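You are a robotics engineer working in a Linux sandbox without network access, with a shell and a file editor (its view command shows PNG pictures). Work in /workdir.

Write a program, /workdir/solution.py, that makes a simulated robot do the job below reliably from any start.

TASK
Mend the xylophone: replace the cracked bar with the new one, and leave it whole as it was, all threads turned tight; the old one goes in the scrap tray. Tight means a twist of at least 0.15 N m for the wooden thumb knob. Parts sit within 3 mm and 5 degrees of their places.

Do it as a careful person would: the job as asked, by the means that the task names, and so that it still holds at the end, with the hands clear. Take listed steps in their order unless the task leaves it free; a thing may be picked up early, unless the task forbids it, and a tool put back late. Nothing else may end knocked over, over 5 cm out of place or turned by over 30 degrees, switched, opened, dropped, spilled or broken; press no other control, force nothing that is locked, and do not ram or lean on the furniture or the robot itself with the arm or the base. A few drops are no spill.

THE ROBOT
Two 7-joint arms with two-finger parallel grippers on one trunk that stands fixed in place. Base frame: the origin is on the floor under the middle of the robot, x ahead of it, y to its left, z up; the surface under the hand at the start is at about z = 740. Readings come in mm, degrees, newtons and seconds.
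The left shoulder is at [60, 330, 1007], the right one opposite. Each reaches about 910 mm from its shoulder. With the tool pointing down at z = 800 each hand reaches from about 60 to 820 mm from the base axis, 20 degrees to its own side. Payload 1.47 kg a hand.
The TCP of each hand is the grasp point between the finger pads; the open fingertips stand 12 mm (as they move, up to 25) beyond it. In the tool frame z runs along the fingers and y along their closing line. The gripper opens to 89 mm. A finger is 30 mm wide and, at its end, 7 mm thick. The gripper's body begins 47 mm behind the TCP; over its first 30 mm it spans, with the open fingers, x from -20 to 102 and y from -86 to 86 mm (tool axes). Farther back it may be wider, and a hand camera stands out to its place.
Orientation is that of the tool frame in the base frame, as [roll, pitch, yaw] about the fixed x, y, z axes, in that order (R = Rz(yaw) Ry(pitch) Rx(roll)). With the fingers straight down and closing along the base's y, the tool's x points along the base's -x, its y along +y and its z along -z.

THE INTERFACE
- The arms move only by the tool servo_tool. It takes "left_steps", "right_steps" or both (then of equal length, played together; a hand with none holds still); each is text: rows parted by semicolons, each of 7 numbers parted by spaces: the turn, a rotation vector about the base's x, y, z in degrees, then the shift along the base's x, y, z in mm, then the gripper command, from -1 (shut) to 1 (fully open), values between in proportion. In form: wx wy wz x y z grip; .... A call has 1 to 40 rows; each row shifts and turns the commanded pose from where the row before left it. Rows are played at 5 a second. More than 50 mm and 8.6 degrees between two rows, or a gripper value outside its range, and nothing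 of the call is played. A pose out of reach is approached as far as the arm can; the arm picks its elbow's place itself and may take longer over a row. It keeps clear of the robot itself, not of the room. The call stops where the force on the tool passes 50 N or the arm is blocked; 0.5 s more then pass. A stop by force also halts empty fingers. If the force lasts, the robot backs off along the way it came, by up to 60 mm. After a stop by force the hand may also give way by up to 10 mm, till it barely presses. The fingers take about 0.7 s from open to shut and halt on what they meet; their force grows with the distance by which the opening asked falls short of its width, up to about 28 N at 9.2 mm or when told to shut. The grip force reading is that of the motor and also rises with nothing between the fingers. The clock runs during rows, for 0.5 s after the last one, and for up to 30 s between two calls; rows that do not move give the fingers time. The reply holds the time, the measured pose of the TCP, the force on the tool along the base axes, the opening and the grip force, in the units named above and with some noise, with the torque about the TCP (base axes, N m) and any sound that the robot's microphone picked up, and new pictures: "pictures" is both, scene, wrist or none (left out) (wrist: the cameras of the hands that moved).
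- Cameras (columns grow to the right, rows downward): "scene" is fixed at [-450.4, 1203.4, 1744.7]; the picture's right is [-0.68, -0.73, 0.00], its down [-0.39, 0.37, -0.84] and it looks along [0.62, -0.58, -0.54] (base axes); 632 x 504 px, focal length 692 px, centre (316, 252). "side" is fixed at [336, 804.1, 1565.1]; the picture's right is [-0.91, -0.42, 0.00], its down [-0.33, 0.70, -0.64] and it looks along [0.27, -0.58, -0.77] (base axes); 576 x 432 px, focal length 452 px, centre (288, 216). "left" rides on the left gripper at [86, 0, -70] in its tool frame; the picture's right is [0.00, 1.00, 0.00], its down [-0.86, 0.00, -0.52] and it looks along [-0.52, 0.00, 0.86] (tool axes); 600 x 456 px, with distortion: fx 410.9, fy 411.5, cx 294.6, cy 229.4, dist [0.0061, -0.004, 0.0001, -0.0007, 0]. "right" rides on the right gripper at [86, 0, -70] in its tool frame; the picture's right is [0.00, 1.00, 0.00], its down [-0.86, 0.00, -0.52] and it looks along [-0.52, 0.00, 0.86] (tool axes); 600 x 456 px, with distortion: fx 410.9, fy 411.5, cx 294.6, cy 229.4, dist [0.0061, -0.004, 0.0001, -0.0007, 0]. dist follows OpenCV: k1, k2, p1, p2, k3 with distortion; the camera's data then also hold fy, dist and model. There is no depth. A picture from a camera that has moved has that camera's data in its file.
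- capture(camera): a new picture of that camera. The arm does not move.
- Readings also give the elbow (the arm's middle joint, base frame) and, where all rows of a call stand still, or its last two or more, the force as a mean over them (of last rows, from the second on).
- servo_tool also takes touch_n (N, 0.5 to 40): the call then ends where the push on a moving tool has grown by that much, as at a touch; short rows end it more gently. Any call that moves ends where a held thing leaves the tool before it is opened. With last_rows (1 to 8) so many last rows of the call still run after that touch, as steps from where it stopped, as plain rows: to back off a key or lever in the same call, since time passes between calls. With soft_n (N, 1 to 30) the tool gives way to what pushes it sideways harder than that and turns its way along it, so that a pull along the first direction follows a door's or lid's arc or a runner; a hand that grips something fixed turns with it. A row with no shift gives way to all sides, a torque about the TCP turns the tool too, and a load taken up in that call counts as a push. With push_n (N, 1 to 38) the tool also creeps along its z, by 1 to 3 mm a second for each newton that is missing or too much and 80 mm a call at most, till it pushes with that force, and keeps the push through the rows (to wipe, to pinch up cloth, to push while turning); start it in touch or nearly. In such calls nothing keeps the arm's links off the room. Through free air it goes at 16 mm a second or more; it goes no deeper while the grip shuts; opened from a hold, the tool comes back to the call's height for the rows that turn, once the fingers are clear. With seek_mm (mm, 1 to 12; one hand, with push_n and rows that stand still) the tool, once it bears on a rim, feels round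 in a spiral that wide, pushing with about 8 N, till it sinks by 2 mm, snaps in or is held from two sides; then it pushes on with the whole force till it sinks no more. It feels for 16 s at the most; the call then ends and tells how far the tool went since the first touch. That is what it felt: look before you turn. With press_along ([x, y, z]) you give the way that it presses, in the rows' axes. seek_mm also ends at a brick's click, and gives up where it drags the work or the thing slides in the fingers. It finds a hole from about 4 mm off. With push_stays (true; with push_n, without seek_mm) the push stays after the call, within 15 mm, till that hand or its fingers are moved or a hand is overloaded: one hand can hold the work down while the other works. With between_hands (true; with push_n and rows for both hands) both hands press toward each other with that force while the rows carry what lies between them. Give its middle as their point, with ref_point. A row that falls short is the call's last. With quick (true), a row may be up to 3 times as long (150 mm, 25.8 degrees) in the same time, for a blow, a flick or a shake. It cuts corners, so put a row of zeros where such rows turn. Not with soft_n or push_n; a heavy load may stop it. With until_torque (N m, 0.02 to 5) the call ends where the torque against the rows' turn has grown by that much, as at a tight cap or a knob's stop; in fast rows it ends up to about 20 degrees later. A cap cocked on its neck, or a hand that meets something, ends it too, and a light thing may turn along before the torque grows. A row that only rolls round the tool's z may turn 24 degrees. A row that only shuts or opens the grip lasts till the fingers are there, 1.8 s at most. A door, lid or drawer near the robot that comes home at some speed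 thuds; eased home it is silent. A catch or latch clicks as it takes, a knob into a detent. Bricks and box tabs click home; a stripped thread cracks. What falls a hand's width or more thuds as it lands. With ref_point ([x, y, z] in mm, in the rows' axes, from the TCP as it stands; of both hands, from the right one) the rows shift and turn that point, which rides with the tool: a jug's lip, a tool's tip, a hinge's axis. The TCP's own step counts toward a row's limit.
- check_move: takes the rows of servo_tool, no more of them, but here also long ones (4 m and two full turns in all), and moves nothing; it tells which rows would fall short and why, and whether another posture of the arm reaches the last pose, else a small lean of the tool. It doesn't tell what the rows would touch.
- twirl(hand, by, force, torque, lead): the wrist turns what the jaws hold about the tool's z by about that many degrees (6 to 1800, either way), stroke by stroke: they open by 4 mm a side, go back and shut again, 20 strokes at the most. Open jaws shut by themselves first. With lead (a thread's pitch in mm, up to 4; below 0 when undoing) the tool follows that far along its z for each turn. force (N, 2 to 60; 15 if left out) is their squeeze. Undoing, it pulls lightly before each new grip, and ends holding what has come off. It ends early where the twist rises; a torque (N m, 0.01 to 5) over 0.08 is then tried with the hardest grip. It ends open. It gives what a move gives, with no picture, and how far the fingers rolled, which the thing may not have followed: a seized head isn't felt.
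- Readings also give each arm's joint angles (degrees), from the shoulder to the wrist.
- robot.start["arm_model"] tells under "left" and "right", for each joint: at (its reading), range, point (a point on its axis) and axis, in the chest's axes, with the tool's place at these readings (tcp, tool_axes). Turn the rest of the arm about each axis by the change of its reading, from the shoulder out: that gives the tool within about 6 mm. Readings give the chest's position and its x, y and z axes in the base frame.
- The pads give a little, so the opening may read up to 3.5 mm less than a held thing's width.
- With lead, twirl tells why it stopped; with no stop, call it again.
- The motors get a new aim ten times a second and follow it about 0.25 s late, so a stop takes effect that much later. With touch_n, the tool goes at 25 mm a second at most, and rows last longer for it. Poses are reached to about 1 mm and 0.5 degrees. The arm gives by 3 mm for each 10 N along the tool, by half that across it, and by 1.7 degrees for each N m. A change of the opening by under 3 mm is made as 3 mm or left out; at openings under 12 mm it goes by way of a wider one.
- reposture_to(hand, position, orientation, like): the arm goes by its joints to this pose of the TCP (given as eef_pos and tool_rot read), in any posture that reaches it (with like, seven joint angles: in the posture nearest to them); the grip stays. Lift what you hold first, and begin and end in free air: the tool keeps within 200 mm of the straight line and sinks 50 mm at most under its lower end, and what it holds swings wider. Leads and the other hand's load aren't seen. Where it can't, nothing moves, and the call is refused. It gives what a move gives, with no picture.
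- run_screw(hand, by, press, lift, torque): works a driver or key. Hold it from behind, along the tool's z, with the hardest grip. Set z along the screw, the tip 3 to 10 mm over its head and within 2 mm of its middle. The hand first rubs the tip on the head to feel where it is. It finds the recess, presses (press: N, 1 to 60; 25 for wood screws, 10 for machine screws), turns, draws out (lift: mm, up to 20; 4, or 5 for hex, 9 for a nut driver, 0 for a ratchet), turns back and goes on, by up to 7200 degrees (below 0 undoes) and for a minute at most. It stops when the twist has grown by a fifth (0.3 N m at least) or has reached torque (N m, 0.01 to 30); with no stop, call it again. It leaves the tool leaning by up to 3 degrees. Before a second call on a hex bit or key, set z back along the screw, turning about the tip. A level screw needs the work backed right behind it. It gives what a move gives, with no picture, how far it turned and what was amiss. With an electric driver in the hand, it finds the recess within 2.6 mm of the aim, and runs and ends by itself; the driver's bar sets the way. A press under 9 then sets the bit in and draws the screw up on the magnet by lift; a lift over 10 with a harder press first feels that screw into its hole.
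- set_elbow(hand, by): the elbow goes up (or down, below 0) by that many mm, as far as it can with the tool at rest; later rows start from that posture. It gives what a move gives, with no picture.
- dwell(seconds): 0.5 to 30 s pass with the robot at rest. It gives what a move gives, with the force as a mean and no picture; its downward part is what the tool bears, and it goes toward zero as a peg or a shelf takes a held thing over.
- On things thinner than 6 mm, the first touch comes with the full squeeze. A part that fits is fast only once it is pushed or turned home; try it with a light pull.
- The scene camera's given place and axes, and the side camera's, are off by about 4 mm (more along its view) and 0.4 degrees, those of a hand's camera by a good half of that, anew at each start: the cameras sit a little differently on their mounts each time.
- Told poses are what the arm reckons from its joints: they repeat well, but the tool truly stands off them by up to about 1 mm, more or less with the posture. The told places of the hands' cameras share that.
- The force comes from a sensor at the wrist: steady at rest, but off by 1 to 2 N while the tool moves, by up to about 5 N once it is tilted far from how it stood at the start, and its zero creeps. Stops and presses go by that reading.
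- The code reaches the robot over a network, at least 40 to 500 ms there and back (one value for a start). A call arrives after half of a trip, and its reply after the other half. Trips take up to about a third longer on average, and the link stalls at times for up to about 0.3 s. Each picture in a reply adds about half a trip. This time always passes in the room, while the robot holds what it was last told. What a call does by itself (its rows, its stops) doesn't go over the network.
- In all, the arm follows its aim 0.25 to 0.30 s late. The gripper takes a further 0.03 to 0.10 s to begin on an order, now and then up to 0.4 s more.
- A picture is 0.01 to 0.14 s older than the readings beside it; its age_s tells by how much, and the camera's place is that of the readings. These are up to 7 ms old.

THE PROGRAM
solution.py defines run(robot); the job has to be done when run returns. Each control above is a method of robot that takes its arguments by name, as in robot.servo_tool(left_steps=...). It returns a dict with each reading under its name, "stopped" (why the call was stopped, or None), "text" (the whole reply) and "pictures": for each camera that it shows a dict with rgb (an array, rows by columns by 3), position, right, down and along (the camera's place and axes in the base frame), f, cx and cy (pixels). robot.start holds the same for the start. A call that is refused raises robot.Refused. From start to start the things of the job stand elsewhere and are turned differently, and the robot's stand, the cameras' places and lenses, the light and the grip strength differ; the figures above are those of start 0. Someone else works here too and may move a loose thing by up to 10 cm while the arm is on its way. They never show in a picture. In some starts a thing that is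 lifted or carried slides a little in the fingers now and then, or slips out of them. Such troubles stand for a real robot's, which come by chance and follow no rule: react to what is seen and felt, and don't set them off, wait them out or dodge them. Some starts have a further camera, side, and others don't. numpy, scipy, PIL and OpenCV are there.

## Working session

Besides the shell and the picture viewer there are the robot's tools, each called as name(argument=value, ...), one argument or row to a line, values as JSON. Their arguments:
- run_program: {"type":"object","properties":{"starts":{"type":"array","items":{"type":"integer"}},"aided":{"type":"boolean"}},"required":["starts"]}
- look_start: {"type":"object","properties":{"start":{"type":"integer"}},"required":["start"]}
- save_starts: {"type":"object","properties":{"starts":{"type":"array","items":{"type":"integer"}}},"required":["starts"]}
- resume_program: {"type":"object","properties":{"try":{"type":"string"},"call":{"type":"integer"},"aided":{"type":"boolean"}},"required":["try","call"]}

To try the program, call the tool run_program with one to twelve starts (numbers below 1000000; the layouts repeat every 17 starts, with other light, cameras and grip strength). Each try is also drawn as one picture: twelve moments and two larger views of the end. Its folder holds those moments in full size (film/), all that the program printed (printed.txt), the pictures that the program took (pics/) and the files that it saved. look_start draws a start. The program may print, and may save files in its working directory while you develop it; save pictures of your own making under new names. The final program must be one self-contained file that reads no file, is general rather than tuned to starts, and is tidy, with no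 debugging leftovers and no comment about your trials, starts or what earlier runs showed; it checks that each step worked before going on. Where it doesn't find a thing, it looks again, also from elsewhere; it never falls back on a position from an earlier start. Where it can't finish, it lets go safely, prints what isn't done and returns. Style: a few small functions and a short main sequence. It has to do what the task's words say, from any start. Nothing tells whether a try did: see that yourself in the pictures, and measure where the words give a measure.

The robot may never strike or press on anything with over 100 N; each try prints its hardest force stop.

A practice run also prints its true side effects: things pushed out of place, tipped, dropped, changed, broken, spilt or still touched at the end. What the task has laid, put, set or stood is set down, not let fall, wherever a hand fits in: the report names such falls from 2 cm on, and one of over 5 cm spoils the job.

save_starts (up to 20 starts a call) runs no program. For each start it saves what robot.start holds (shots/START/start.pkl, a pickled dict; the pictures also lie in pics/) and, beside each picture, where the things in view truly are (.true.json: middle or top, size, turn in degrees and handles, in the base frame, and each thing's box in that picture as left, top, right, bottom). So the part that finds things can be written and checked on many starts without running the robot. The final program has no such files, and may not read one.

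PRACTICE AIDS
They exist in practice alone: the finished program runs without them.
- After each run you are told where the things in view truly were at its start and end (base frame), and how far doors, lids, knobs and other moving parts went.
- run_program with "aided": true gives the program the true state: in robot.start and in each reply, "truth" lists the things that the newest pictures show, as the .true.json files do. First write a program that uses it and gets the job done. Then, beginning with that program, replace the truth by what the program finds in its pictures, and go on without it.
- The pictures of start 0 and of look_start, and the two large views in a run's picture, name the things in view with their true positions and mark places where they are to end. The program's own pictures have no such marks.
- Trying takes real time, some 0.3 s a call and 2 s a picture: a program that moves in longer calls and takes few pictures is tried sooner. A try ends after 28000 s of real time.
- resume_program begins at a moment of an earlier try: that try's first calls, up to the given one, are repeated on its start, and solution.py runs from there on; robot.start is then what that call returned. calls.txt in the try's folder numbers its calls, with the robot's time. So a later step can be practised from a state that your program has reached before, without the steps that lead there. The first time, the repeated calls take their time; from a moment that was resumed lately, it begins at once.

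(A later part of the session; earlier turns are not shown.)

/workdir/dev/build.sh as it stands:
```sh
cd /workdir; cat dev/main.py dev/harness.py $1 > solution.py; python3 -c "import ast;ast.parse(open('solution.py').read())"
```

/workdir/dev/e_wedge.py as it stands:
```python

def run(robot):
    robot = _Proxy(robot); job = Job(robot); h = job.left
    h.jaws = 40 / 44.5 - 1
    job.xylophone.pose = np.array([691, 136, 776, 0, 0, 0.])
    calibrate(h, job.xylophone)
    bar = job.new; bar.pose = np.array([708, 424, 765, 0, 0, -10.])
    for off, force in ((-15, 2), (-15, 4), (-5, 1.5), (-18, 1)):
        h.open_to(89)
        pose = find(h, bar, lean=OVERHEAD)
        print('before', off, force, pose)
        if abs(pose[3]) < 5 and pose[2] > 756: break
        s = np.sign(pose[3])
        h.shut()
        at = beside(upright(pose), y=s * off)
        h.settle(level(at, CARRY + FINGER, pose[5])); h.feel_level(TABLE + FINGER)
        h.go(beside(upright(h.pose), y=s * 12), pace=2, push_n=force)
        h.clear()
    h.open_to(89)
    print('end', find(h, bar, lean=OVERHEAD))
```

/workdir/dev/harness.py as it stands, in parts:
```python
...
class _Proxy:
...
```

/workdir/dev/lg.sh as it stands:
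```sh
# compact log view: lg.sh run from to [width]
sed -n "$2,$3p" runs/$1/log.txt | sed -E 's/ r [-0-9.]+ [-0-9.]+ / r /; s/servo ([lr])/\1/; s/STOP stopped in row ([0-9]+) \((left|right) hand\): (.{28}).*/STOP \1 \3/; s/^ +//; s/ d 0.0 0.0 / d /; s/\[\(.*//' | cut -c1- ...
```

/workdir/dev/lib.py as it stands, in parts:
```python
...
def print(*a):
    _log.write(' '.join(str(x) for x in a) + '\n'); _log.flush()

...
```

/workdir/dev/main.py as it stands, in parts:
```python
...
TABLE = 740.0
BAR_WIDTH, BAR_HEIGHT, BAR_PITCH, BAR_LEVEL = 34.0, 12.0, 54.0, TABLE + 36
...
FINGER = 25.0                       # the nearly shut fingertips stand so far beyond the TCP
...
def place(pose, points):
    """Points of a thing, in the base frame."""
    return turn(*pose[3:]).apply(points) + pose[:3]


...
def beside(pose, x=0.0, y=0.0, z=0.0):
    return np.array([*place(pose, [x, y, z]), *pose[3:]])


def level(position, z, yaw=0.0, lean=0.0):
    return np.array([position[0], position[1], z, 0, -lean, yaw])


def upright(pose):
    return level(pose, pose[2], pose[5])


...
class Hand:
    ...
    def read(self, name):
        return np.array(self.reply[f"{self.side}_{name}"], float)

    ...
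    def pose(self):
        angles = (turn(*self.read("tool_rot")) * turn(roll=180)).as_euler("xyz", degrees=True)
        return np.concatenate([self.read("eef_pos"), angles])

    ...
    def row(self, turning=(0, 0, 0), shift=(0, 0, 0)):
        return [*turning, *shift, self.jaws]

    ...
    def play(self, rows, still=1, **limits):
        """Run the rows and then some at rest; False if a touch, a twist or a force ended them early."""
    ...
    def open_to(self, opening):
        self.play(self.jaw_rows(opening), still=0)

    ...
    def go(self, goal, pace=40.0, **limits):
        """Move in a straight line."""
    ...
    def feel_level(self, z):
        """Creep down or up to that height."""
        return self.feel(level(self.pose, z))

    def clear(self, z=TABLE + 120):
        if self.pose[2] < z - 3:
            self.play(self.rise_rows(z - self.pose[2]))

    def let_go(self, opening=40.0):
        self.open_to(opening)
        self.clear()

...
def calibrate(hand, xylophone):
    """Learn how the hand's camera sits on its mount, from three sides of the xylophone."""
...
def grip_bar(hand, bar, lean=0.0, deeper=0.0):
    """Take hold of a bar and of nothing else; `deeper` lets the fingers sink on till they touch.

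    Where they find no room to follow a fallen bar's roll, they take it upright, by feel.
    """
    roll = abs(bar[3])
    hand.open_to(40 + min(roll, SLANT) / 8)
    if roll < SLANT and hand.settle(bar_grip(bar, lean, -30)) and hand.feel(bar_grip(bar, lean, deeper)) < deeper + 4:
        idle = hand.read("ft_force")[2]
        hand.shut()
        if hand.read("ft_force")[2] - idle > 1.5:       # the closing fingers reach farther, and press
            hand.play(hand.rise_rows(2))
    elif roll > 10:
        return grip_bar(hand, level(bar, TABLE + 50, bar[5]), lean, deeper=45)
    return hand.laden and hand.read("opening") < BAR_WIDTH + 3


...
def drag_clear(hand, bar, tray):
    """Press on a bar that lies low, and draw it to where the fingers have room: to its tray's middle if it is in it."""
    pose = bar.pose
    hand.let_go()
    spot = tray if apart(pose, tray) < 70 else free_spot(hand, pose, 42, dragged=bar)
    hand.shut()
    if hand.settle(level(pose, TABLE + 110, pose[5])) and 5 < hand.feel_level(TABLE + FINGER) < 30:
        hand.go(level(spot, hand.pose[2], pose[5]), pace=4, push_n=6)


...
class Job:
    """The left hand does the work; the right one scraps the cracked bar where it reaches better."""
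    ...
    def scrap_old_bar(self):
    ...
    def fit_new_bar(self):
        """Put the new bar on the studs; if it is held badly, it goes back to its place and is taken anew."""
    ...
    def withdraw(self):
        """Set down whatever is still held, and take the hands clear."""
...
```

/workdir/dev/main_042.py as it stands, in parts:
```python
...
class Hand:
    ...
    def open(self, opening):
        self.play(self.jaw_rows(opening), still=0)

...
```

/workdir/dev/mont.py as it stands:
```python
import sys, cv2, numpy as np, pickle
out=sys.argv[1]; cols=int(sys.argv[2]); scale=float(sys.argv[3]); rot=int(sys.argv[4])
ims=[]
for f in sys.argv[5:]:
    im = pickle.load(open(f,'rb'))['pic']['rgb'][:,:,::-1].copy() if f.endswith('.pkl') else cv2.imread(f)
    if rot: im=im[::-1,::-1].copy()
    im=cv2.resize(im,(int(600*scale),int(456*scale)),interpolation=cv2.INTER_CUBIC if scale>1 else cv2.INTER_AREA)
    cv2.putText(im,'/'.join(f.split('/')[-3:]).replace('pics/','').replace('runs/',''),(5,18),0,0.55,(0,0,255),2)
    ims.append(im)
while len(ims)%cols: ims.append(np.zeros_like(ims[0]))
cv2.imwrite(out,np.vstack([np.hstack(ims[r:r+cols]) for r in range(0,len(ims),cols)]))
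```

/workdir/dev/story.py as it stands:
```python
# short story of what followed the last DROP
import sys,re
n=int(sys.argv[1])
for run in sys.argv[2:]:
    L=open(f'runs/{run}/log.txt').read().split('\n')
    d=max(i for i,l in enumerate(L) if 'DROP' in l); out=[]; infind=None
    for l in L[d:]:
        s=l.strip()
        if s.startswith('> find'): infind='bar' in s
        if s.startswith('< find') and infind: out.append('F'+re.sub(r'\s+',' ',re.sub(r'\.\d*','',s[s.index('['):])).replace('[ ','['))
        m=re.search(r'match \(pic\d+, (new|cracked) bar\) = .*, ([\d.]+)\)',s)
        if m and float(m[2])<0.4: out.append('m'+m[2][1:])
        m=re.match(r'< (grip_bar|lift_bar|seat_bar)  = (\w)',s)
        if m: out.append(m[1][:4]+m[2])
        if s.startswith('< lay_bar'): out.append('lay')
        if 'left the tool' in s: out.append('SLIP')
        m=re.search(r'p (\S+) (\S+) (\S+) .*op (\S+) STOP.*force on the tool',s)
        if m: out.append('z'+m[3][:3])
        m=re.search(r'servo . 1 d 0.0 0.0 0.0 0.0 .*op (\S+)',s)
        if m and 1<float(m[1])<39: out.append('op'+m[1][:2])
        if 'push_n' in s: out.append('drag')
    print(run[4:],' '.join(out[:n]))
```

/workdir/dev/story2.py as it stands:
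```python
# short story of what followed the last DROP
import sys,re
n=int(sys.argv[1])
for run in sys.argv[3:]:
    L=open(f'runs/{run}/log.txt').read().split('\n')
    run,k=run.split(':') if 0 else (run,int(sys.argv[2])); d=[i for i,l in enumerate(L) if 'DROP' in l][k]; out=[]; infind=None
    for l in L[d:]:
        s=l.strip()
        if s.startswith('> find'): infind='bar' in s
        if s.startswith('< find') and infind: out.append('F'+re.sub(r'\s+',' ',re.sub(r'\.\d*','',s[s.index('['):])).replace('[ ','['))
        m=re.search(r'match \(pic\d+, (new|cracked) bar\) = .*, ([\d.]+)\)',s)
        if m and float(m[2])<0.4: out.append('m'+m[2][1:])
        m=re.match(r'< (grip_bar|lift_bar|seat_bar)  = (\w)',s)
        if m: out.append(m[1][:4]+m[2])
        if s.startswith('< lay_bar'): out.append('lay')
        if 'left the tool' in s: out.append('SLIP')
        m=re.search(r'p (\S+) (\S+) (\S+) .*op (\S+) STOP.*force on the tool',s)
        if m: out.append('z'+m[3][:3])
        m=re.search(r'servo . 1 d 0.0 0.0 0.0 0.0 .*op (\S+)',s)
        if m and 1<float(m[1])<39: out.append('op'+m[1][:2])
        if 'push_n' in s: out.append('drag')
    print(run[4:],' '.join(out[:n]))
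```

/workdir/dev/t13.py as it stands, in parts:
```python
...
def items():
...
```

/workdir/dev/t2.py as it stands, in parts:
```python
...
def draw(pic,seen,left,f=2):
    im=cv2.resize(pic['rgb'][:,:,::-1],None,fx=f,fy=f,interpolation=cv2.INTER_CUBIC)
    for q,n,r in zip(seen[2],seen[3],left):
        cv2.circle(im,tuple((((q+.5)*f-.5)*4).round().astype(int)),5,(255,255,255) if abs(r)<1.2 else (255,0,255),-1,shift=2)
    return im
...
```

run_program(
  starts=[307,309,312,313,314,315],
)

```text
start 307: the program ran to its end; ended at 1092 s after 537 calls; force stops 0; side effects: none; picture: runs/056_start307/film.png
truly, at the start (base frame, mm): toy xylophone middle [676.0, 78.0, 765.0], turned -90.0 degrees; red bar middle [676.0, 186.0, 776.0], turned -90.0 degrees; orange bar middle [676.0, 132.0, 776.0], turned -90.0 degrees; yellow bar middle [676.0, 78.0, 776.0], turned -90.0 degrees; new bar middle [668.0, 365.0, 758.0], turned -100.0 degrees; blue bar middle [676.0, -30.0, 776.0], turned -90.0 degrees; wooden thumb knob middle [626.0, 186.0, 790.0], turned -90.0 degrees; wooden thumb knob middle [726.0, 186.0, 790.0], turned -90.0 degrees; wooden thumb knob middle [629.0, 132.0, 790.0], turned -90.0 degrees; wooden thumb knob middle [723.0, 132.0, 790.0], turned -90.0 degrees; wooden thumb knob middle [632.0, 78.0, 790.0], turned -90.0 degrees; wooden thumb knob middle [719.0, 78.0, 790.0], turned -90.0 degrees; wooden thumb knob middle [636.0, 24.0, 790.0], turned -90.0 degrees; wooden thumb knob middle [716.0, 24.0, 790.0], turned -90.0 degrees; wooden thumb knob middle [639.0, -30.0, 790.0], turned -90.0 degrees; wooden thumb knob middle [713.0, -30.0, 790.0], turned -90.0 degrees
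truly, at the end (base frame, mm): toy xylophone middle [655.0, 89.0, 765.0], turned -90.0 degrees; red bar middle [654.0, 197.0, 776.0], turned -90.0 degrees; orange bar middle [654.0, 143.0, 776.0], turned -90.0 degrees; yellow bar middle [655.0, 89.0, 776.0], turned -90.0 degrees; new bar middle [656.0, 35.0, 776.0], turned -90.0 degrees; blue bar middle [656.0, -19.0, 776.0], turned -90.0 degrees; wooden thumb knob middle [604.0, 196.0, 790.0], turned -89.0 degrees; wooden thumb knob middle [704.0, 197.0, 790.0], turned -89.0 degrees; wooden thumb knob middle [608.0, 142.0, 790.0], turned -90.0 degrees; wooden thumb knob middle [701.0, 143.0, 790.0], turned -89.0 degrees; wooden thumb knob middle [611.0, 88.0, 790.0], turned -90.0 degrees; wooden thumb knob middle [698.0, 89.0, 790.0], turned -89.0 degrees; wooden thumb knob middle [525.0, 3.0, 748.0], turned 41.0 degrees; wooden thumb knob middle [526.0, 63.0, 748.0], turned 45.0 degrees; wooden thumb knob middle [619.0, -20.0, 790.0], turned -89.0 degrees; wooden thumb knob middle [693.0, -19.0, 790.0], turned -90.0 degrees
A part slipped out of the left hand.
A part slipped out of the left hand.
c50@160 ok@185 c99@198 ok@219 n116@231 ok@295 n157@309 ok@355 n28@368 ok@403 n230@416 ok@457 n288@470 ok@517 ok@534

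start 309: the program ran to its end; ended at 1186 s after 556 calls; force stops 0; side effects: none; picture: runs/056_start309/film.png
truly, at the start (base frame, mm): toy xylophone middle [638.0, 117.0, 765.0], turned -98.0 degrees; red bar middle [652.0, 224.0, 776.0], turned -98.0 degrees; orange bar middle [645.0, 171.0, 776.0], turned -98.0 degrees; yellow bar middle [638.0, 117.0, 776.0], turned -98.0 degrees; new bar middle [640.0, 405.0, 758.0], turned -94.0 degrees; blue bar middle [623.0, 10.0, 776.0], turned -98.0 degrees; wooden thumb knob middle [603.0, 231.0, 790.0], turned -98.0 degrees; wooden thumb knob middle [701.0, 218.0, 790.0], turned -98.0 degrees; wooden thumb knob middle [599.0, 177.0, 790.0], turned -98.0 degrees; wooden thumb knob middle [691.0, 164.0, 790.0], turned -98.0 degrees; wooden thumb knob middle [594.0, 123.0, 790.0], turned -98.0 degrees; wooden thumb knob middle [681.0, 111.0, 790.0], turned -98.0 degrees; wooden thumb knob middle [590.0, 69.0, 790.0], turned -98.0 degrees; wooden thumb knob middle [670.0, 58.0, 790.0], turned -98.0 degrees; wooden thumb knob middle [586.0, 15.0, 790.0], turned -98.0 degrees; wooden thumb knob middle [660.0, 5.0, 790.0], turned -98.0 degrees
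truly, at the end (base frame, mm): toy xylophone middle [638.0, 120.0, 765.0], turned -98.0 degrees; red bar middle [652.0, 227.0, 776.0], turned -98.0 degrees; orange bar middle [645.0, 174.0, 776.0], turned -98.0 degrees; yellow bar middle [638.0, 120.0, 776.0], turned -98.0 degrees; new bar middle [632.0, 66.0, 776.0], turned -98.0 degrees; blue bar middle [624.0, 13.0, 776.0], turned -98.0 degrees; wooden thumb knob middle [603.0, 234.0, 790.0], turned -98.0 degrees; wooden thumb knob middle [702.0, 221.0, 790.0], turned -98.0 degrees; wooden thumb knob middle [599.0, 180.0, 790.0], turned -98.0 degrees; wooden thumb knob middle [692.0, 167.0, 790.0], turned -98.0 degrees; wooden thumb knob middle [595.0, 126.0, 790.0], turned -98.0 degrees; wooden thumb knob middle [681.0, 114.0, 790.0], turned -98.0 degrees; wooden thumb knob middle [497.0, 50.0, 748.0], turned 42.0 degrees; wooden thumb knob middle [506.0, 117.0, 748.0], turned 46.0 degrees; wooden thumb knob middle [587.0, 18.0, 790.0], turned -98.0 degrees; wooden thumb knob middle [661.0, 8.0, 790.0], turned -98.0 degrees
c137@151 ok@174 c30@187 ok@243 n61@255 ok@278 n94@291 ok@335 n156@348 FAIL the new bar does not go onto its studs@554

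start 312: the program ran to its end; ended at 1021 s after 529 calls; force stops 0; side effects: none; picture: runs/056_start312/film.png
truly, at the start (base frame, mm): toy xylophone middle [676.0, 149.0, 765.0], turned -90.0 degrees; red bar middle [676.0, 257.0, 776.0], turned -90.0 degrees; orange bar middle [676.0, 203.0, 776.0], turned -90.0 degrees; yellow bar middle [676.0, 149.0, 776.0], turned -90.0 degrees; new bar middle [672.0, 450.0, 758.0], turned -83.0 degrees; blue bar middle [676.0, 41.0, 776.0], turned -90.0 degrees; wooden thumb knob middle [626.0, 257.0, 790.0], turned -90.0 degrees; wooden thumb knob middle [726.0, 257.0, 790.0], turned -90.0 degrees; wooden thumb knob middle [629.0, 203.0, 790.0], turned -90.0 degrees; wooden thumb knob middle [723.0, 203.0, 790.0], turned -90.0 degrees; wooden thumb knob middle [632.0, 149.0, 790.0], turned -90.0 degrees; wooden thumb knob middle [719.0, 149.0, 790.0], turned -90.0 degrees; wooden thumb knob middle [636.0, 95.0, 790.0], turned -90.0 degrees; wooden thumb knob middle [716.0, 95.0, 790.0], turned -90.0 degrees; wooden thumb knob middle [639.0, 41.0, 790.0], turned -90.0 degrees; wooden thumb knob middle [713.0, 41.0, 790.0], turned -90.0 degrees
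truly, at the end (base frame, mm): toy xylophone middle [675.0, 149.0, 765.0], turned -90.0 degrees; red bar middle [675.0, 257.0, 776.0], turned -90.0 degrees; orange bar middle [675.0, 203.0, 776.0], turned -90.0 degrees; yellow bar middle [675.0, 148.0, 776.0], turned -90.0 degrees; new bar middle [676.0, 95.0, 776.0], turned 90.0 degrees; blue bar middle [675.0, 40.0, 776.0], turned -90.0 degrees; wooden thumb knob middle [626.0, 257.0, 790.0], turned -90.0 degrees; wooden thumb knob middle [725.0, 256.0, 790.0], turned -90.0 degrees; wooden thumb knob middle [629.0, 203.0, 790.0], turned -90.0 degrees; wooden thumb knob middle [722.0, 202.0, 790.0], turned -90.0 degrees; wooden thumb knob middle [632.0, 149.0, 790.0], turned -90.0 degrees; wooden thumb knob middle [719.0, 148.0, 790.0], turned -90.0 degrees; wooden thumb knob middle [546.0, 63.0, 748.0], turned 48.0 degrees; wooden thumb knob middle [545.0, 129.0, 748.0], turned 52.0 degrees; wooden thumb knob middle [638.0, 41.0, 790.0], turned -90.0 degrees; wooden thumb knob middle [712.0, 40.0, 790.0], turned -90.0 degrees
c98@137 ok@157 c61@169 ok@211 n255@224 ok@274 n62@287 ok@312 n174@325 ok@352 n294@365 ok@410 n123@423 ok@449 n207@462 ok@526

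start 313: the program ran to its end; ended at 1264 s after 636 calls; force stops 0; side effects: none; picture: runs/056_start313/film.png
truly, at the start (base frame, mm): toy xylophone middle [641.0, 43.0, 765.0], turned -90.0 degrees; red bar middle [641.0, 151.0, 776.0], turned -90.0 degrees; orange bar middle [641.0, 97.0, 776.0], turned -90.0 degrees; yellow bar middle [641.0, 43.0, 776.0], turned -90.0 degrees; new bar middle [611.0, 332.0, 758.0], turned -74.0 degrees; blue bar middle [641.0, -65.0, 776.0], turned -90.0 degrees; wooden thumb knob middle [591.0, 151.0, 790.0], turned -90.0 degrees; wooden thumb knob middle [690.0, 151.0, 790.0], turned -90.0 degrees; wooden thumb knob middle [594.0, 97.0, 790.0], turned -90.0 degrees; wooden thumb knob middle [687.0, 97.0, 790.0], turned -90.0 degrees; wooden thumb knob middle [597.0, 43.0, 790.0], turned -90.0 degrees; wooden thumb knob middle [684.0, 43.0, 790.0], turned -90.0 degrees; wooden thumb knob middle [600.0, -11.0, 790.0], turned -90.0 degrees; wooden thumb knob middle [681.0, -11.0, 790.0], turned -90.0 degrees; wooden thumb knob middle [603.0, -65.0, 790.0], turned -90.0 degrees; wooden thumb knob middle [678.0, -65.0, 790.0], turned -90.0 degrees
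truly, at the end (base frame, mm): toy xylophone middle [634.0, 49.0, 765.0], turned -90.0 degrees; red bar middle [634.0, 157.0, 776.0], turned -90.0 degrees; orange bar middle [634.0, 103.0, 776.0], turned -90.0 degrees; yellow bar middle [634.0, 49.0, 776.0], turned -90.0 degrees; new bar middle [634.0, -6.0, 776.0], turned 90.0 degrees; blue bar middle [633.0, -59.0, 776.0], turned -90.0 degrees; wooden thumb knob middle [584.0, 157.0, 790.0], turned -90.0 degrees; wooden thumb knob middle [684.0, 156.0, 790.0], turned -90.0 degrees; wooden thumb knob middle [587.0, 103.0, 790.0], turned -90.0 degrees; wooden thumb knob middle [680.0, 102.0, 790.0], turned -90.0 degrees; wooden thumb knob middle [590.0, 49.0, 790.0], turned -90.0 degrees; wooden thumb knob middle [677.0, 48.0, 790.0], turned -90.0 degrees; wooden thumb knob middle [503.0, -40.0, 748.0], turned 37.0 degrees; wooden thumb knob middle [504.0, 23.0, 748.0], turned 41.0 degrees; wooden thumb knob middle [596.0, -59.0, 790.0], turned -90.0 degrees; wooden thumb knob middle [670.0, -60.0, 790.0], turned -90.0 degrees
c125@161 ok@246 c52@259 ok@284 n178@296 ok@323 n247@337 ok@415 n56@428 FAIL the new bar does not go onto its studs@634

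start 314: the program ran to its end; ended at 1150 s after 550 calls; force stops 0; side effects: wj scrap tray was pushed out of place; picture: runs/056_start314/film.png
truly, at the start (base frame, mm): toy xylophone middle [641.0, 255.0, 765.0], turned -90.0 degrees; red bar middle [641.0, 363.0, 776.0], turned -90.0 degrees; orange bar middle [641.0, 309.0, 776.0], turned -90.0 degrees; yellow bar middle [641.0, 255.0, 776.0], turned -90.0 degrees; new bar middle [619.0, 545.0, 758.0], turned -108.0 degrees; blue bar middle [641.0, 147.0, 776.0], turned -90.0 degrees; wooden thumb knob middle [591.0, 363.0, 790.0], turned -90.0 degrees; wooden thumb knob middle [690.0, 363.0, 790.0], turned -90.0 degrees; wooden thumb knob middle [594.0, 309.0, 790.0], turned -90.0 degrees; wooden thumb knob middle [687.0, 309.0, 790.0], turned -90.0 degrees; wooden thumb knob middle [597.0, 255.0, 790.0], turned -90.0 degrees; wooden thumb knob middle [684.0, 255.0, 790.0], turned -90.0 degrees; wooden thumb knob middle [600.0, 201.0, 790.0], turned -90.0 degrees; wooden thumb knob middle [681.0, 201.0, 790.0], turned -90.0 degrees; wooden thumb knob middle [603.0, 147.0, 790.0], turned -90.0 degrees; wooden thumb knob middle [678.0, 147.0, 790.0], turned -90.0 degrees
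truly, at the end (base frame, mm): toy xylophone middle [640.0, 252.0, 765.0], turned -90.0 degrees; red bar middle [640.0, 360.0, 776.0], turned -90.0 degrees; orange bar middle [640.0, 306.0, 776.0], turned -90.0 degrees; yellow bar middle [640.0, 252.0, 776.0], turned -90.0 degrees; new bar middle [640.0, 198.0, 776.0], turned -90.0 degrees; blue bar middle [639.0, 144.0, 776.0], turned -90.0 degrees; wooden thumb knob middle [590.0, 360.0, 790.0], turned -90.0 degrees; wooden thumb knob middle [690.0, 360.0, 790.0], turned -90.0 degrees; wooden thumb knob middle [593.0, 306.0, 790.0], turned -90.0 degrees; wooden thumb knob middle [686.0, 306.0, 790.0], turned -90.0 degrees; wooden thumb knob middle [596.0, 252.0, 790.0], turned -90.0 degrees; wooden thumb knob middle [683.0, 252.0, 790.0], turned -90.0 degrees; wooden thumb knob middle [510.0, 170.0, 748.0], turned 55.0 degrees; wooden thumb knob middle [510.0, 233.0, 748.0], turned 45.0 degrees; wooden thumb knob middle [602.0, 144.0, 790.0], turned -90.0 degrees; wooden thumb knob middle [677.0, 144.0, 790.0], turned -90.0 degrees
c35@138 ok@165 c161@177 ok@219 n104@232 ok@295 n296@308 ok@356 n21@369 ok@391 n172@404 ok@428 n218@441 ok@487 n235@501 ok@547

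start 315: the program ran to its end; ended at 1048 s after 556 calls; force stops 0; side effects: none; picture: runs/056_start315/film.png
truly, at the start (base frame, mm): toy xylophone middle [641.0, 113.0, 765.0], turned -90.0 degrees; red bar middle [641.0, 221.0, 776.0], turned -90.0 degrees; orange bar middle [641.0, 167.0, 776.0], turned -90.0 degrees; yellow bar middle [641.0, 113.0, 776.0], turned -90.0 degrees; new bar middle [636.0, 413.0, 758.0], turned -62.0 degrees; blue bar middle [641.0, 5.0, 776.0], turned -90.0 degrees; wooden thumb knob middle [591.0, 221.0, 790.0], turned -90.0 degrees; wooden thumb knob middle [690.0, 221.0, 790.0], turned -90.0 degrees; wooden thumb knob middle [594.0, 167.0, 790.0], turned -90.0 degrees; wooden thumb knob middle [687.0, 167.0, 790.0], turned -90.0 degrees; wooden thumb knob middle [597.0, 113.0, 790.0], turned -90.0 degrees; wooden thumb knob middle [684.0, 113.0, 790.0], turned -90.0 degrees; wooden thumb knob middle [600.0, 59.0, 790.0], turned -90.0 degrees; wooden thumb knob middle [681.0, 59.0, 790.0], turned -90.0 degrees; wooden thumb knob middle [603.0, 5.0, 790.0], turned -90.0 degrees; wooden thumb knob middle [678.0, 5.0, 790.0], turned -90.0 degrees
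truly, at the end (base frame, mm): toy xylophone middle [641.0, 114.0, 765.0], turned -90.0 degrees; red bar middle [641.0, 222.0, 776.0], turned -90.0 degrees; orange bar middle [641.0, 168.0, 776.0], turned -90.0 degrees; yellow bar middle [641.0, 114.0, 776.0], turned -90.0 degrees; new bar middle [641.0, 60.0, 776.0], turned -90.0 degrees; blue bar middle [641.0, 6.0, 776.0], turned -90.0 degrees; wooden thumb knob middle [591.0, 222.0, 790.0], turned -90.0 degrees; wooden thumb knob middle [690.0, 223.0, 790.0], turned -90.0 degrees; wooden thumb knob middle [594.0, 168.0, 790.0], turned -90.0 degrees; wooden thumb knob middle [687.0, 169.0, 790.0], turned -90.0 degrees; wooden thumb knob middle [598.0, 114.0, 790.0], turned -90.0 degrees; wooden thumb knob middle [685.0, 115.0, 790.0], turned -90.0 degrees; wooden thumb knob middle [511.0, 30.0, 748.0], turned 43.0 degrees; wooden thumb knob middle [512.0, 92.0, 748.0], turned 48.0 degrees; wooden thumb knob middle [604.0, 6.0, 790.0], turned -90.0 degrees; wooden thumb knob middle [679.0, 7.0, 790.0], turned -90.0 degrees
c29@148 ok@191 c132@204 ok@227 n283@239 ok@285 n109@300 ok@344 n72@357 ok@401 n148@414 ok@458 n242@472 ok@518 n210@531 ok@553
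```

```bash
cd /workdir; cp dev/main_043.py solution.py
```

```text
(no output)
```

```bash
cd /workdir; cmp solution.py dev/main_043.py && echo "solution = 043"; cmp dev/main.py dev/main_056.py && echo "main = 056"; python3 dev/story.py 110 056_start309 056_start313; python3 dev/story2.py 30 1 056_start314; grep -h "< find\|> find" runs/056_start314/log.txt | grep -A1 "scrap tray" | grep "< find" | uniq | cut -c1-70
```

```text
solution = 043
main = 056
start309 m.39 F[637 315 745 0 -0 -12] z778 gripF z776 F[648 315 746 0 -2 -11] z778 gripF z776 F[658 316 746 0 -1 -10] z778 gripF z776 F[683 317 746 0 -0 -7] z778 gripF z776 F[673 284 745 0 1 -7] z778 gripF z776 F[684 319 746 -0 1 -5] z778 gripF z776 F[684 284 746 0 1 -5] z775 gripF z776 F[691 283 745 0 2 -4] z778 gripF z776 F[699 304 745 0 0 -10] z770 gripF z776 F[703 306 746 0 3 -16] z770 op34 gripT liftT z800 seatT
start313 F[614 289 754 16 0 15] z770 gripF z784 F[617 315 754 15 0 16] z780 z776 gripF gripF z785 F[616 324 754 15 0 15] z770 gripF z784 F[607 349 754 14 1 14] z783 z778 gripF gripF z789 F[620 319 752 0 -6 16] z769 op38 gripF z785 F[615 340 754 13 0 16] z782 z777 gripF gripF z789 F[621 319 754 15 0 16] z770 gripF z784 F[612 335 754 14 0 17] z782 z777 gripF gripF z788 F[622 320 754 15 0 18] z770 gripF z787 F[606 366 757 0 0 31] op34 gripT liftT z791 seatT
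start314 m.00 m.00 F[630 39 765 90 0 -12 ] z768 op16 gripT gripT liftT z769 op18 lay F[632 -19 745 0 -0 -6] z764 op34 gripT liftT z769 lay F[608 -104 749 0 1 -9] F[619 544 757 0 -0 -18] op34 gripT liftT F[629 407 755 -37 -0 -0] z798 gripF gripF z789 F[631 414 746 -0 -0 -0] z778
 < find  = [624.3 -45.2 754.6 0. 0. -12.4]
 < find  = [624.5 -45.4 754.7 0. 0. -12.4]
 < find  = [624.4 -47.8 754.5 -0. 0. -12.8]
 < find  = [624.4 -47.6 754.7 0. 0. -12.8]
 < find  = [625.3 -44.9 755.7 0. 0. -12.6]
 < find  = [ 622.8 -131.1 754.9 0. 0. -9.4]
 < find  = [ 622.9 -131.4 754.8 0. 0. -9.4]
```

```bash
cd /workdir; n=$(grep -n DROP runs/056_start309/log.txt | tail -1 | cut -d: -f1); tail -n +$n runs/056_start309/log.txt | grep '< free_spot' | cut -c1-50 | tr '\n' ' '; echo; python3 - <<'EOF'
import glob,re,collections
H=collections.Counter()
for f in glob.glob('runs/05[346]_*/log.txt'):
    op=None
    for l in open(f):
        m=re.search(r' op (\S+)',l)
        if m: op=float(m[1])
        if '< grip_bar  = True' in l: H[round(op*2)/2]+=1
print(sorted(H.items()))
EOF
python3 dev/mont.py /tmp/m.png 4 0.55 1 $(ls runs/056_start309/pics/*_left.png | sort -t/ -k4 -n | tail -32 | sed -n '2p;3p;9p;12p;15p;18p;21p;27p')
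```

```text
  < free_spot  = [645. 303.2 740. ]   < free_spot  = [654.9 301.8 740. ]   < free_spot  = [680.6 300.7 740. ]   < free_spot  = [675.8 301.3 740. ]   < free_spot  = [681.6 300.6 740. ]   < free_spot  = [684.7 301.2 740. ]   < free_spot  = [692.2 300.7 740. ]   < free_spot  = [699.1 299.5 740. ]   < free_spot  = [699.9 298.9 740. ] 
[(12.0, 122), (16.0, 8), (34.0, 295), (34.5, 4), (36.0, 8)]
```

View /tmp/m.png

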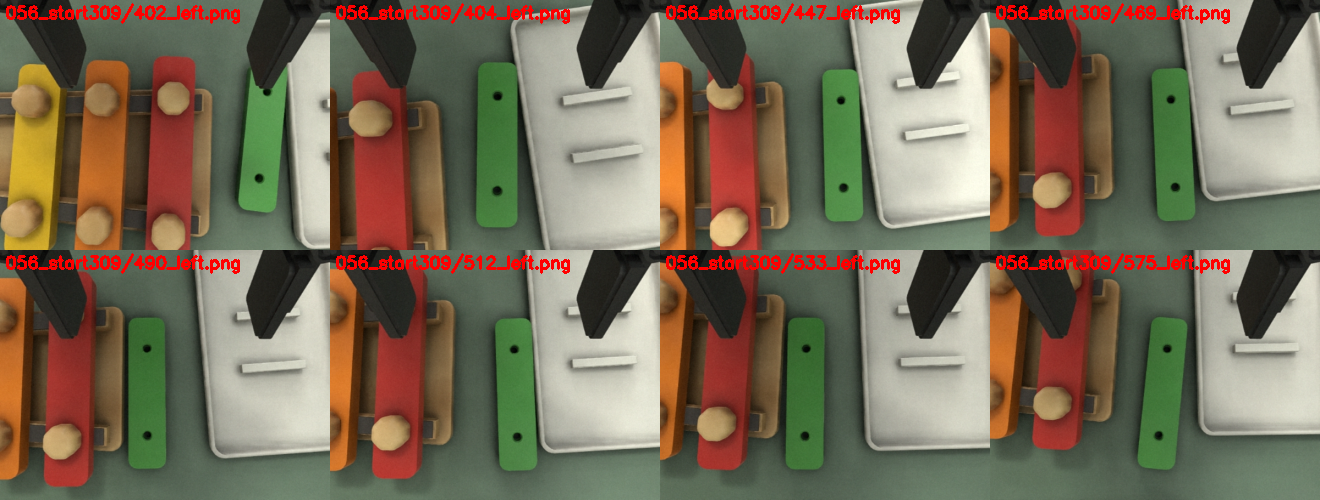

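```bash
cd /workdir; python3 - <<'EOF'
s=open('dev/main.py').read()
def rep(a,b,n=1):
    global s
    assert s.count(a)==n,a
    s=s.replace(a,b)
rep('''5 < hand.feel_level(TABLE + FINGER) < 30:
        hand.go(level(spot, hand.pose[2], pose[5]), pace=4, push_n=6)
''','''5 < hand.feel_level(TABLE + FINGER) < 38:
        hand.go(level(spot, hand.pose[2], pose[5]), pace=4, push_n=6)
    hand.clear()
''')
rep('''    return hand.laden and hand.read("opening") < BAR_WIDTH + 3
''','''    return hand.laden and any(-3.5 < hand.read("opening") - size < 2.5 for size in (BAR_WIDTH, BAR_HEIGHT))
''')
open('dev/main.py','w').write(s)
t=open('dev/e_wedge.py').read()
t=t.replace("((-15, 2), (-15, 4), (-5, 1.5), (-18, 1))","((-12, 5), (-12, 12), (0, 5))")
t=t.replace("        h.go(beside(upright(h.pose), y=s * 12), pace=2, push_n=force)\n","""        along, across = (place(upright(pose), v) - pose[:3] for v in ([1, 0, 0], [0, s, 0]))
        h.play([h.row(shift=k * 6 * along + 0.6 * across) for k in [1, 1, -1, -1, -1, -1, 1, 1] * 4], push_n=force)
""")
open('dev/e_wedge.py','w').write(t)
EOF
sh dev/build.sh dev/e_wedge.py
```

```text
(no output)
```

resume_program(
  try="054_start302",
  call=355,
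)

```text
start 302: the program ran to its end; ended at 878 s after 37 calls; force stops 0; side effects: none; picture: runs/057_start302/film.png
truly, at the start (base frame, mm): toy xylophone middle [711.0, 184.0, 765.0], turned -90.0 degrees; red bar middle [711.0, 292.0, 776.0], turned -90.0 degrees; orange bar middle [711.0, 238.0, 776.0], turned -90.0 degrees; yellow bar middle [711.0, 184.0, 776.0], turned -90.0 degrees; new bar middle [710.0, 469.0, 758.0], turned -100.0 degrees; blue bar middle [711.0, 76.0, 776.0], turned -90.0 degrees; wooden thumb knob middle [662.0, 292.0, 790.0], turned -90.0 degrees; wooden thumb knob middle [761.0, 292.0, 790.0], turned -90.0 degrees; wooden thumb knob middle [665.0, 238.0, 790.0], turned -90.0 degrees; wooden thumb knob middle [758.0, 238.0, 790.0], turned -90.0 degrees; wooden thumb knob middle [668.0, 184.0, 790.0], turned -90.0 degrees; wooden thumb knob middle [755.0, 184.0, 790.0], turned -90.0 degrees; wooden thumb knob middle [671.0, 130.0, 790.0], turned -90.0 degrees; wooden thumb knob middle [752.0, 130.0, 790.0], turned -90.0 degrees; wooden thumb knob middle [674.0, 76.0, 790.0], turned -90.0 degrees; wooden thumb knob middle [749.0, 76.0, 790.0], turned -90.0 degrees
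truly, at the end (base frame, mm): toy xylophone middle [691.0, 190.0, 765.0], turned -90.0 degrees; red bar middle [691.0, 298.0, 776.0], turned -90.0 degrees; orange bar middle [691.0, 244.0, 776.0], turned -90.0 degrees; yellow bar middle [691.0, 190.0, 776.0], turned -90.0 degrees; new bar middle [719.0, 461.0, 755.0], turned 80.0 degrees; wooden thumb knob middle [641.0, 297.0, 790.0], turned -90.0 degrees; cracked bar middle [678.0, -109.0, 750.0], turned -85.0 degrees; scrap tray top [698.0, -132.0, 744.0], turned -85.0 degrees; white spares tray middle [730.0, 502.0, 747.0], turned -100.0 degrees; leaflet middle [985.0, 193.0, 873.0], turned -92.0 degrees
before -12 5 [708.6 424.8 754.1  15.9   0.7 -10.7]
before -12 12 [707.4 434.6 754.1  14.3   0.3 -10.2]
before 0 5 [713.8 452.8 754.3  11.2  -0.6 -10.3]
end [718.2 461.3 754.1  14.3  -0.1 -10. ]
```

```bash
cd /workdir; cp dev/main_043.py solution.py; sh dev/lg.sh 057_start302 1 400 150 | grep -A1 'STOP' | grep -v '^--'; python3 dev/mont.py /tmp/m.png 4 0.45 1 $(ls runs/057_start302/pics/*_left.png | sort -t/ -k4 -n | tail -4)
```

```text
#16 816.0 l 27 d -65.6 0.0 | p 706.7 413.5 783.1 r -11.0 J -10 47 4 -16 F -1.1 0.1 0.2 T 0.0 op 0.0 STOP 23 the force on the tool change
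#17 823.4 l 33 d 3.6 18.9 0.0 0.0 | p 709.0 433.0 785.7 r -10.8 J -11 48 4 -17 F -3.0 -0.4 5.8 T 0.02 op 0.0 
#24 840.8 l 27 d -66.0 0.0 | p 706.2 422.6 782.5 r -10.4 J -10 47 3 -17 F -1.2 0.0 0.5 T 0.01 op 0.0 STOP 23 the force on the tool change
#25 848.3 l 33 d 3.4 18.9 0.0 0.0 | p 711.3 443.1 783.1 r -10.3 J -11 49 2 -18 F -5.1 -0.4 14.0 T 0.04 op 0.0 
#32 864.4 l 26 d -64.8 0.0 | p 714.2 452.4 785.8 r -10.1 J -11 50 1 -19 F -0.7 0.1 0.3 T 0.0 op 0.0 STOP 21 the force on the tool change
#33 871.8 l 33 d 3.4 18.9 0.0 0.0 | p 716.9 473.3 788.5 r -9.9 J -13 52 1 -21 F -2.7 0.4 5.1 T 0.02 op 0.0 
```

View /tmp/m.png

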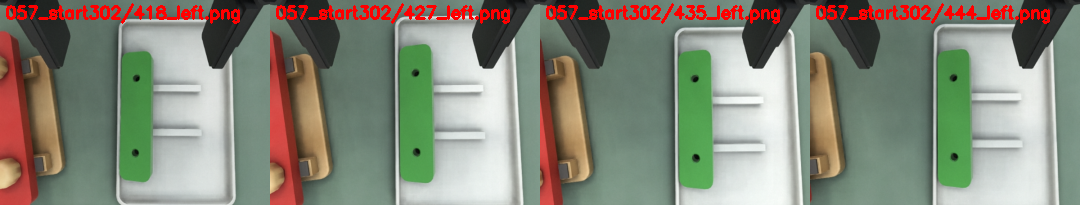

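```bash
cd /workdir; python3 - <<'EOF'
s=open('dev/main.py').read()
a='''    def let_go(self, opening=40.0):
        self.open_to(opening)
'''
assert a in s
s=s.replace(a,'''    def let_go(self, opening=40.0):
        self.open_to(max(opening, self.laden * (self.read("opening") + 6)))
''')
open('dev/main.py','w').write(s)
EOF
cat > dev/e_rec.py <<'EOF'

def run(robot):
    robot = _Proxy(robot); job = Job(robot); h = job.left
    h.jaws = 40 / 44.5 - 1
    under = level(h.pose, 765, h.pose[5]); old = under[1] < 150
    job.xylophone.pose = np.array([640, 200, 776, 0, 0, 0.] if old else [631, 66, 776, 0, 0, -8.])
    calibrate(h, job.xylophone)
    job.tray.pose = np.array([624, -45, 752, 0, 0, -12.])
    for t in (job.old, job.new, job.tray): t.far_limit = job.xylophone.pose[0] + 125
    try:
        if old:
            job.new.pose = np.array([619, 545, 758, 0, 0, -18.]); job.old.pose = under
            job.scrapping_hand = lambda: h; job.scrap_old_bar()
        else:
            job.old.pose = np.array([600, -170, 750, 0, 0, 0.])
            job.new.pose = np.array([640, 405, 758, 0, 0, -4.]); draw = job.draw_near
            def once():
                job.new.pose = under; del job.draw_near; draw()
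            job.draw_near = once; job.fit_new_bar()
        print('done')
    except Unfinished as e:
        print(e)
    job.withdraw()
EOF
sh dev/build.sh dev/e_rec.py; grep DROP runs/056_start314/log.txt | head -2
```

```text
DROP cracked bar 35 [636.3 148.1 835.9   0.1  -0.1  -2.2]
DROP cracked bar 161 [628.1  13.4 833.2   0.    0.3  -8.3]
```

resume_program(
  try="056_start309",
  call=348,
)

```text
start 309: the program ran to its end; ended at 896 s after 55 calls; force stops 0; side effects: none; picture: runs/058_start309/film.png
truly, at the start (base frame, mm): toy xylophone middle [638.0, 117.0, 765.0], turned -98.0 degrees; red bar middle [652.0, 224.0, 776.0], turned -98.0 degrees; orange bar middle [645.0, 171.0, 776.0], turned -98.0 degrees; yellow bar middle [638.0, 117.0, 776.0], turned -98.0 degrees; new bar middle [640.0, 405.0, 758.0], turned -94.0 degrees; blue bar middle [623.0, 10.0, 776.0], turned -98.0 degrees; wooden thumb knob middle [603.0, 231.0, 790.0], turned -98.0 degrees; wooden thumb knob middle [701.0, 218.0, 790.0], turned -98.0 degrees; wooden thumb knob middle [599.0, 177.0, 790.0], turned -98.0 degrees; wooden thumb knob middle [691.0, 164.0, 790.0], turned -98.0 degrees; wooden thumb knob middle [594.0, 123.0, 790.0], turned -98.0 degrees; wooden thumb knob middle [681.0, 111.0, 790.0], turned -98.0 degrees; wooden thumb knob middle [590.0, 69.0, 790.0], turned -98.0 degrees; wooden thumb knob middle [670.0, 58.0, 790.0], turned -98.0 degrees; wooden thumb knob middle [586.0, 15.0, 790.0], turned -98.0 degrees; wooden thumb knob middle [660.0, 5.0, 790.0], turned -98.0 degrees
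truly, at the end (base frame, mm): toy xylophone middle [638.0, 120.0, 765.0], turned -98.0 degrees; red bar middle [652.0, 227.0, 776.0], turned -98.0 degrees; orange bar middle [645.0, 174.0, 776.0], turned -98.0 degrees; yellow bar middle [638.0, 120.0, 776.0], turned -98.0 degrees; new bar middle [630.0, 66.0, 776.0], turned -98.0 degrees; blue bar middle [624.0, 13.0, 776.0], turned -98.0 degrees; wooden thumb knob middle [603.0, 234.0, 790.0], turned -98.0 degrees; wooden thumb knob middle [702.0, 221.0, 790.0], turned -98.0 degrees; wooden thumb knob middle [599.0, 180.0, 790.0], turned -98.0 degrees; wooden thumb knob middle [692.0, 167.0, 790.0], turned -98.0 degrees; wooden thumb knob middle [595.0, 126.0, 790.0], turned -98.0 degrees; wooden thumb knob middle [681.0, 114.0, 790.0], turned -98.0 degrees; wooden thumb knob middle [497.0, 50.0, 748.0], turned 42.0 degrees; wooden thumb knob middle [506.0, 117.0, 748.0], turned 46.0 degrees; wooden thumb knob middle [587.0, 18.0, 790.0], turned -98.0 degrees; wooden thumb knob middle [661.0, 8.0, 790.0], turned -98.0 degrees
done
```

resume_program(
  try="056_start314",
  call=177,
)

```text
start 314: the program ran to its end; ended at 570 s after 72 calls; force stops 0; side effects: none; picture: runs/059_start314/film.png
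truly, at the start (base frame, mm): toy xylophone middle [641.0, 255.0, 765.0], turned -90.0 degrees; red bar middle [641.0, 363.0, 776.0], turned -90.0 degrees; orange bar middle [641.0, 309.0, 776.0], turned -90.0 degrees; yellow bar middle [641.0, 255.0, 776.0], turned -90.0 degrees; new bar middle [619.0, 545.0, 758.0], turned -108.0 degrees; blue bar middle [641.0, 147.0, 776.0], turned -90.0 degrees; wooden thumb knob middle [591.0, 363.0, 790.0], turned -90.0 degrees; wooden thumb knob middle [690.0, 363.0, 790.0], turned -90.0 degrees; wooden thumb knob middle [594.0, 309.0, 790.0], turned -90.0 degrees; wooden thumb knob middle [687.0, 309.0, 790.0], turned -90.0 degrees; wooden thumb knob middle [597.0, 255.0, 790.0], turned -90.0 degrees; wooden thumb knob middle [684.0, 255.0, 790.0], turned -90.0 degrees; wooden thumb knob middle [600.0, 201.0, 790.0], turned -90.0 degrees; wooden thumb knob middle [681.0, 201.0, 790.0], turned -90.0 degrees; wooden thumb knob middle [603.0, 147.0, 790.0], turned -90.0 degrees; wooden thumb knob middle [678.0, 147.0, 790.0], turned -90.0 degrees
truly, at the end (base frame, mm): toy xylophone middle [639.0, 254.0, 765.0], turned -90.0 degrees; red bar middle [640.0, 362.0, 776.0], turned -90.0 degrees; orange bar middle [640.0, 308.0, 776.0], turned -90.0 degrees; yellow bar middle [639.0, 254.0, 776.0], turned -90.0 degrees; new bar middle [619.0, 545.0, 758.0], turned -108.0 degrees; blue bar middle [639.0, 146.0, 776.0], turned -90.0 degrees; wooden thumb knob middle [590.0, 362.0, 790.0], turned -90.0 degrees; wooden thumb knob middle [690.0, 362.0, 790.0], turned -90.0 degrees; wooden thumb knob middle [593.0, 308.0, 790.0], turned -90.0 degrees; wooden thumb knob middle [686.0, 308.0, 790.0], turned -90.0 degrees;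 wooden thumb knob middle [596.0, 254.0, 790.0], turned -90.0 degrees; wooden thumb knob middle [683.0, 254.0, 790.0], turned -90.0 degrees; wooden thumb knob middle [510.0, 170.0, 748.0], turned 55.0 degrees; wooden thumb knob middle [510.0, 233.0, 748.0], turned 45.0 degrees; wooden thumb knob middle [602.0, 146.0, 790.0], turned -90.0 degrees; wooden thumb knob middle [676.0, 146.0, 790.0], turned -90.0 degrees
done
```

```bash
cd /workdir; cp dev/main_043.py solution.py; sed "s/d=max(i for i,l in enumerate(L) if 'DROP' in l)/d=0/" dev/story.py > dev/story0.py; python3 dev/story0.py 50 058_start309 059_start314; grep -h "< find\|> find" runs/059_start314/log.txt | grep -A1 "scrap tray" | grep "< find" | cut -c1-70
```

```text
start309 m.39 F[636 315 745 0 -1 -12] z778 gripF z776 F[635 305 745 0 0 -14] z764 op34 gripT liftT z795 seatT m.38 F[629 66 775 -0 -1 -7]
start314 m.00 m.00 F[627 40 765 90 0 -12 ] z768 op16 gripF gripF z798 m.00 F[637 58 765 90 0 -12 ] z792 op12 gripT gripT liftT z791 op16 lay F[622 -63 750 -0 0 -11]
 < find  = [625.4 -45.2 755.7 0. 0. -12.5]
 < find  = [627.5 -40.1 755.4 0. -0. -11.8]
 < find  = [625.1 -32.5 754.7 0. 0. -15.2]
```

```bash
cd /workdir; diff dev/main_043.py dev/main.py | grep '^[>]' | cut -c3-; awk 'length>120' dev/main.py; python3 -m pyflakes dev/main.py 2>&1 | head; cp dev/main.py dev/main_060.py; cp dev/main.py solution.py; wc -l solution.py
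```

```text
BAR_ON_EDGE = [GREEN_BAR[0]._replace(width=BAR_HEIGHT + 4, corner=2)]
def rolled(pose, angle):
    return pose + [0, 0, 0, angle, 0, 0]


    def glimpse(self, view, near, radius):
        """A rough pose and its score."""
        return match(view, self, self.slabs, near, radius)

        pose, score = max((self.glimpse(view, [550, 0], 700) for view in views), key=lambda each: each[1])
        pose, score = self.glimpse(view, near, 130)
    def glimpse(self, view, near, radius):
        """Flat or on edge; the thin shape is more easily met by chance, so it counts for less."""
        pose, score = match(view, self, BAR_ON_EDGE, near, radius)
        return max(super().glimpse(view, near, radius), (rolled(pose, 90), 0.7 * score), key=lambda each: each[1])

        starts = [fit([view], HOLED_BAR, rolled(rough, roll), self.freedom) for roll in (0, 20, -20, 40, -40)]
        rough, score = self.glimpse(view, near, 130)
        if score < self.least_score:
        if rough[3] == 0:
            pose, _, support = fit([view], self.slabs, rough, self.freedom)
            if support < 27:
                pose, _, support = self.aslant(view, rough)
            if support > 18 and abs(pose[3]) < 60:
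                return pose
        return rolled(upright(rough), 90)
    def go(self, goal, pace=40.0, **limits):
                   for before, after in zip(turns, turns[1:])], **limits)
        self.open_to(max(opening, self.laden * (self.read("opening") + 6)))
def free_spot(hand, wish, radius=50.0, dragged=None):
    """The point nearest to `wish` with bare table so far round it. A dragged bar makes way, but not toward the card."""
    if dragged:
        bare[dragged.covers(points, 5)] = 1
        bare[points[..., 0] > wish[0] + 70] = 0
    return points.reshape(-1, 3)[np.argmin(distance + 10 * np.maximum(radius - room, 0))]
    return hand.laden and any(-3.5 < hand.read("opening") - size < 2.5 for size in (BAR_WIDTH, BAR_HEIGHT))
    tip = 35 * on_edge * np.copysign(1, goal[1] - hand.shoulder[1])
    grip = bar_grip(rolled(beside(goal, y=tip / 2), tip), lean)
def drag_clear(hand, bar, tray):
    """Press on a bar that lies low, and draw it to where the fingers have room: to its tray's middle if it is in it."""
    pose = bar.pose
    hand.let_go()
    spot = tray if apart(pose, tray) < 70 else free_spot(hand, pose, 42, dragged=bar)
    hand.shut()
    if hand.settle(level(pose, TABLE + 110, pose[5])) and 5 < hand.feel_level(TABLE + FINGER) < 38:
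        hand.go(level(spot, hand.pose[2], pose[5]), pace=4, push_n=6)
    hand.clear()


    def grip_place(self, bar):
        """Where to take a bar: at its middle, but on the xylophone midway between the rows of knobs."""
        x = local(self.xylophone.pose, bar[:3])[0]
        return beside(bar, x=-x) if self.xylophone.covers(bar[:3], 5) and abs(x) < 30 else bar

        for _ in range(10):
            if not grip_bar(hand, self.grip_place(pose), lean, deeper):
                drag_clear(hand, old, self.tray.pose)
            elif lift_bar(hand):
        for _ in range(10):
            hand.open_to(89)
            if not grip_bar(hand, self.grip_place(pose), deeper=5):
                drag_clear(hand, new, home)
            else:
python3.13: No module named pyflakes
953 solution.py
```

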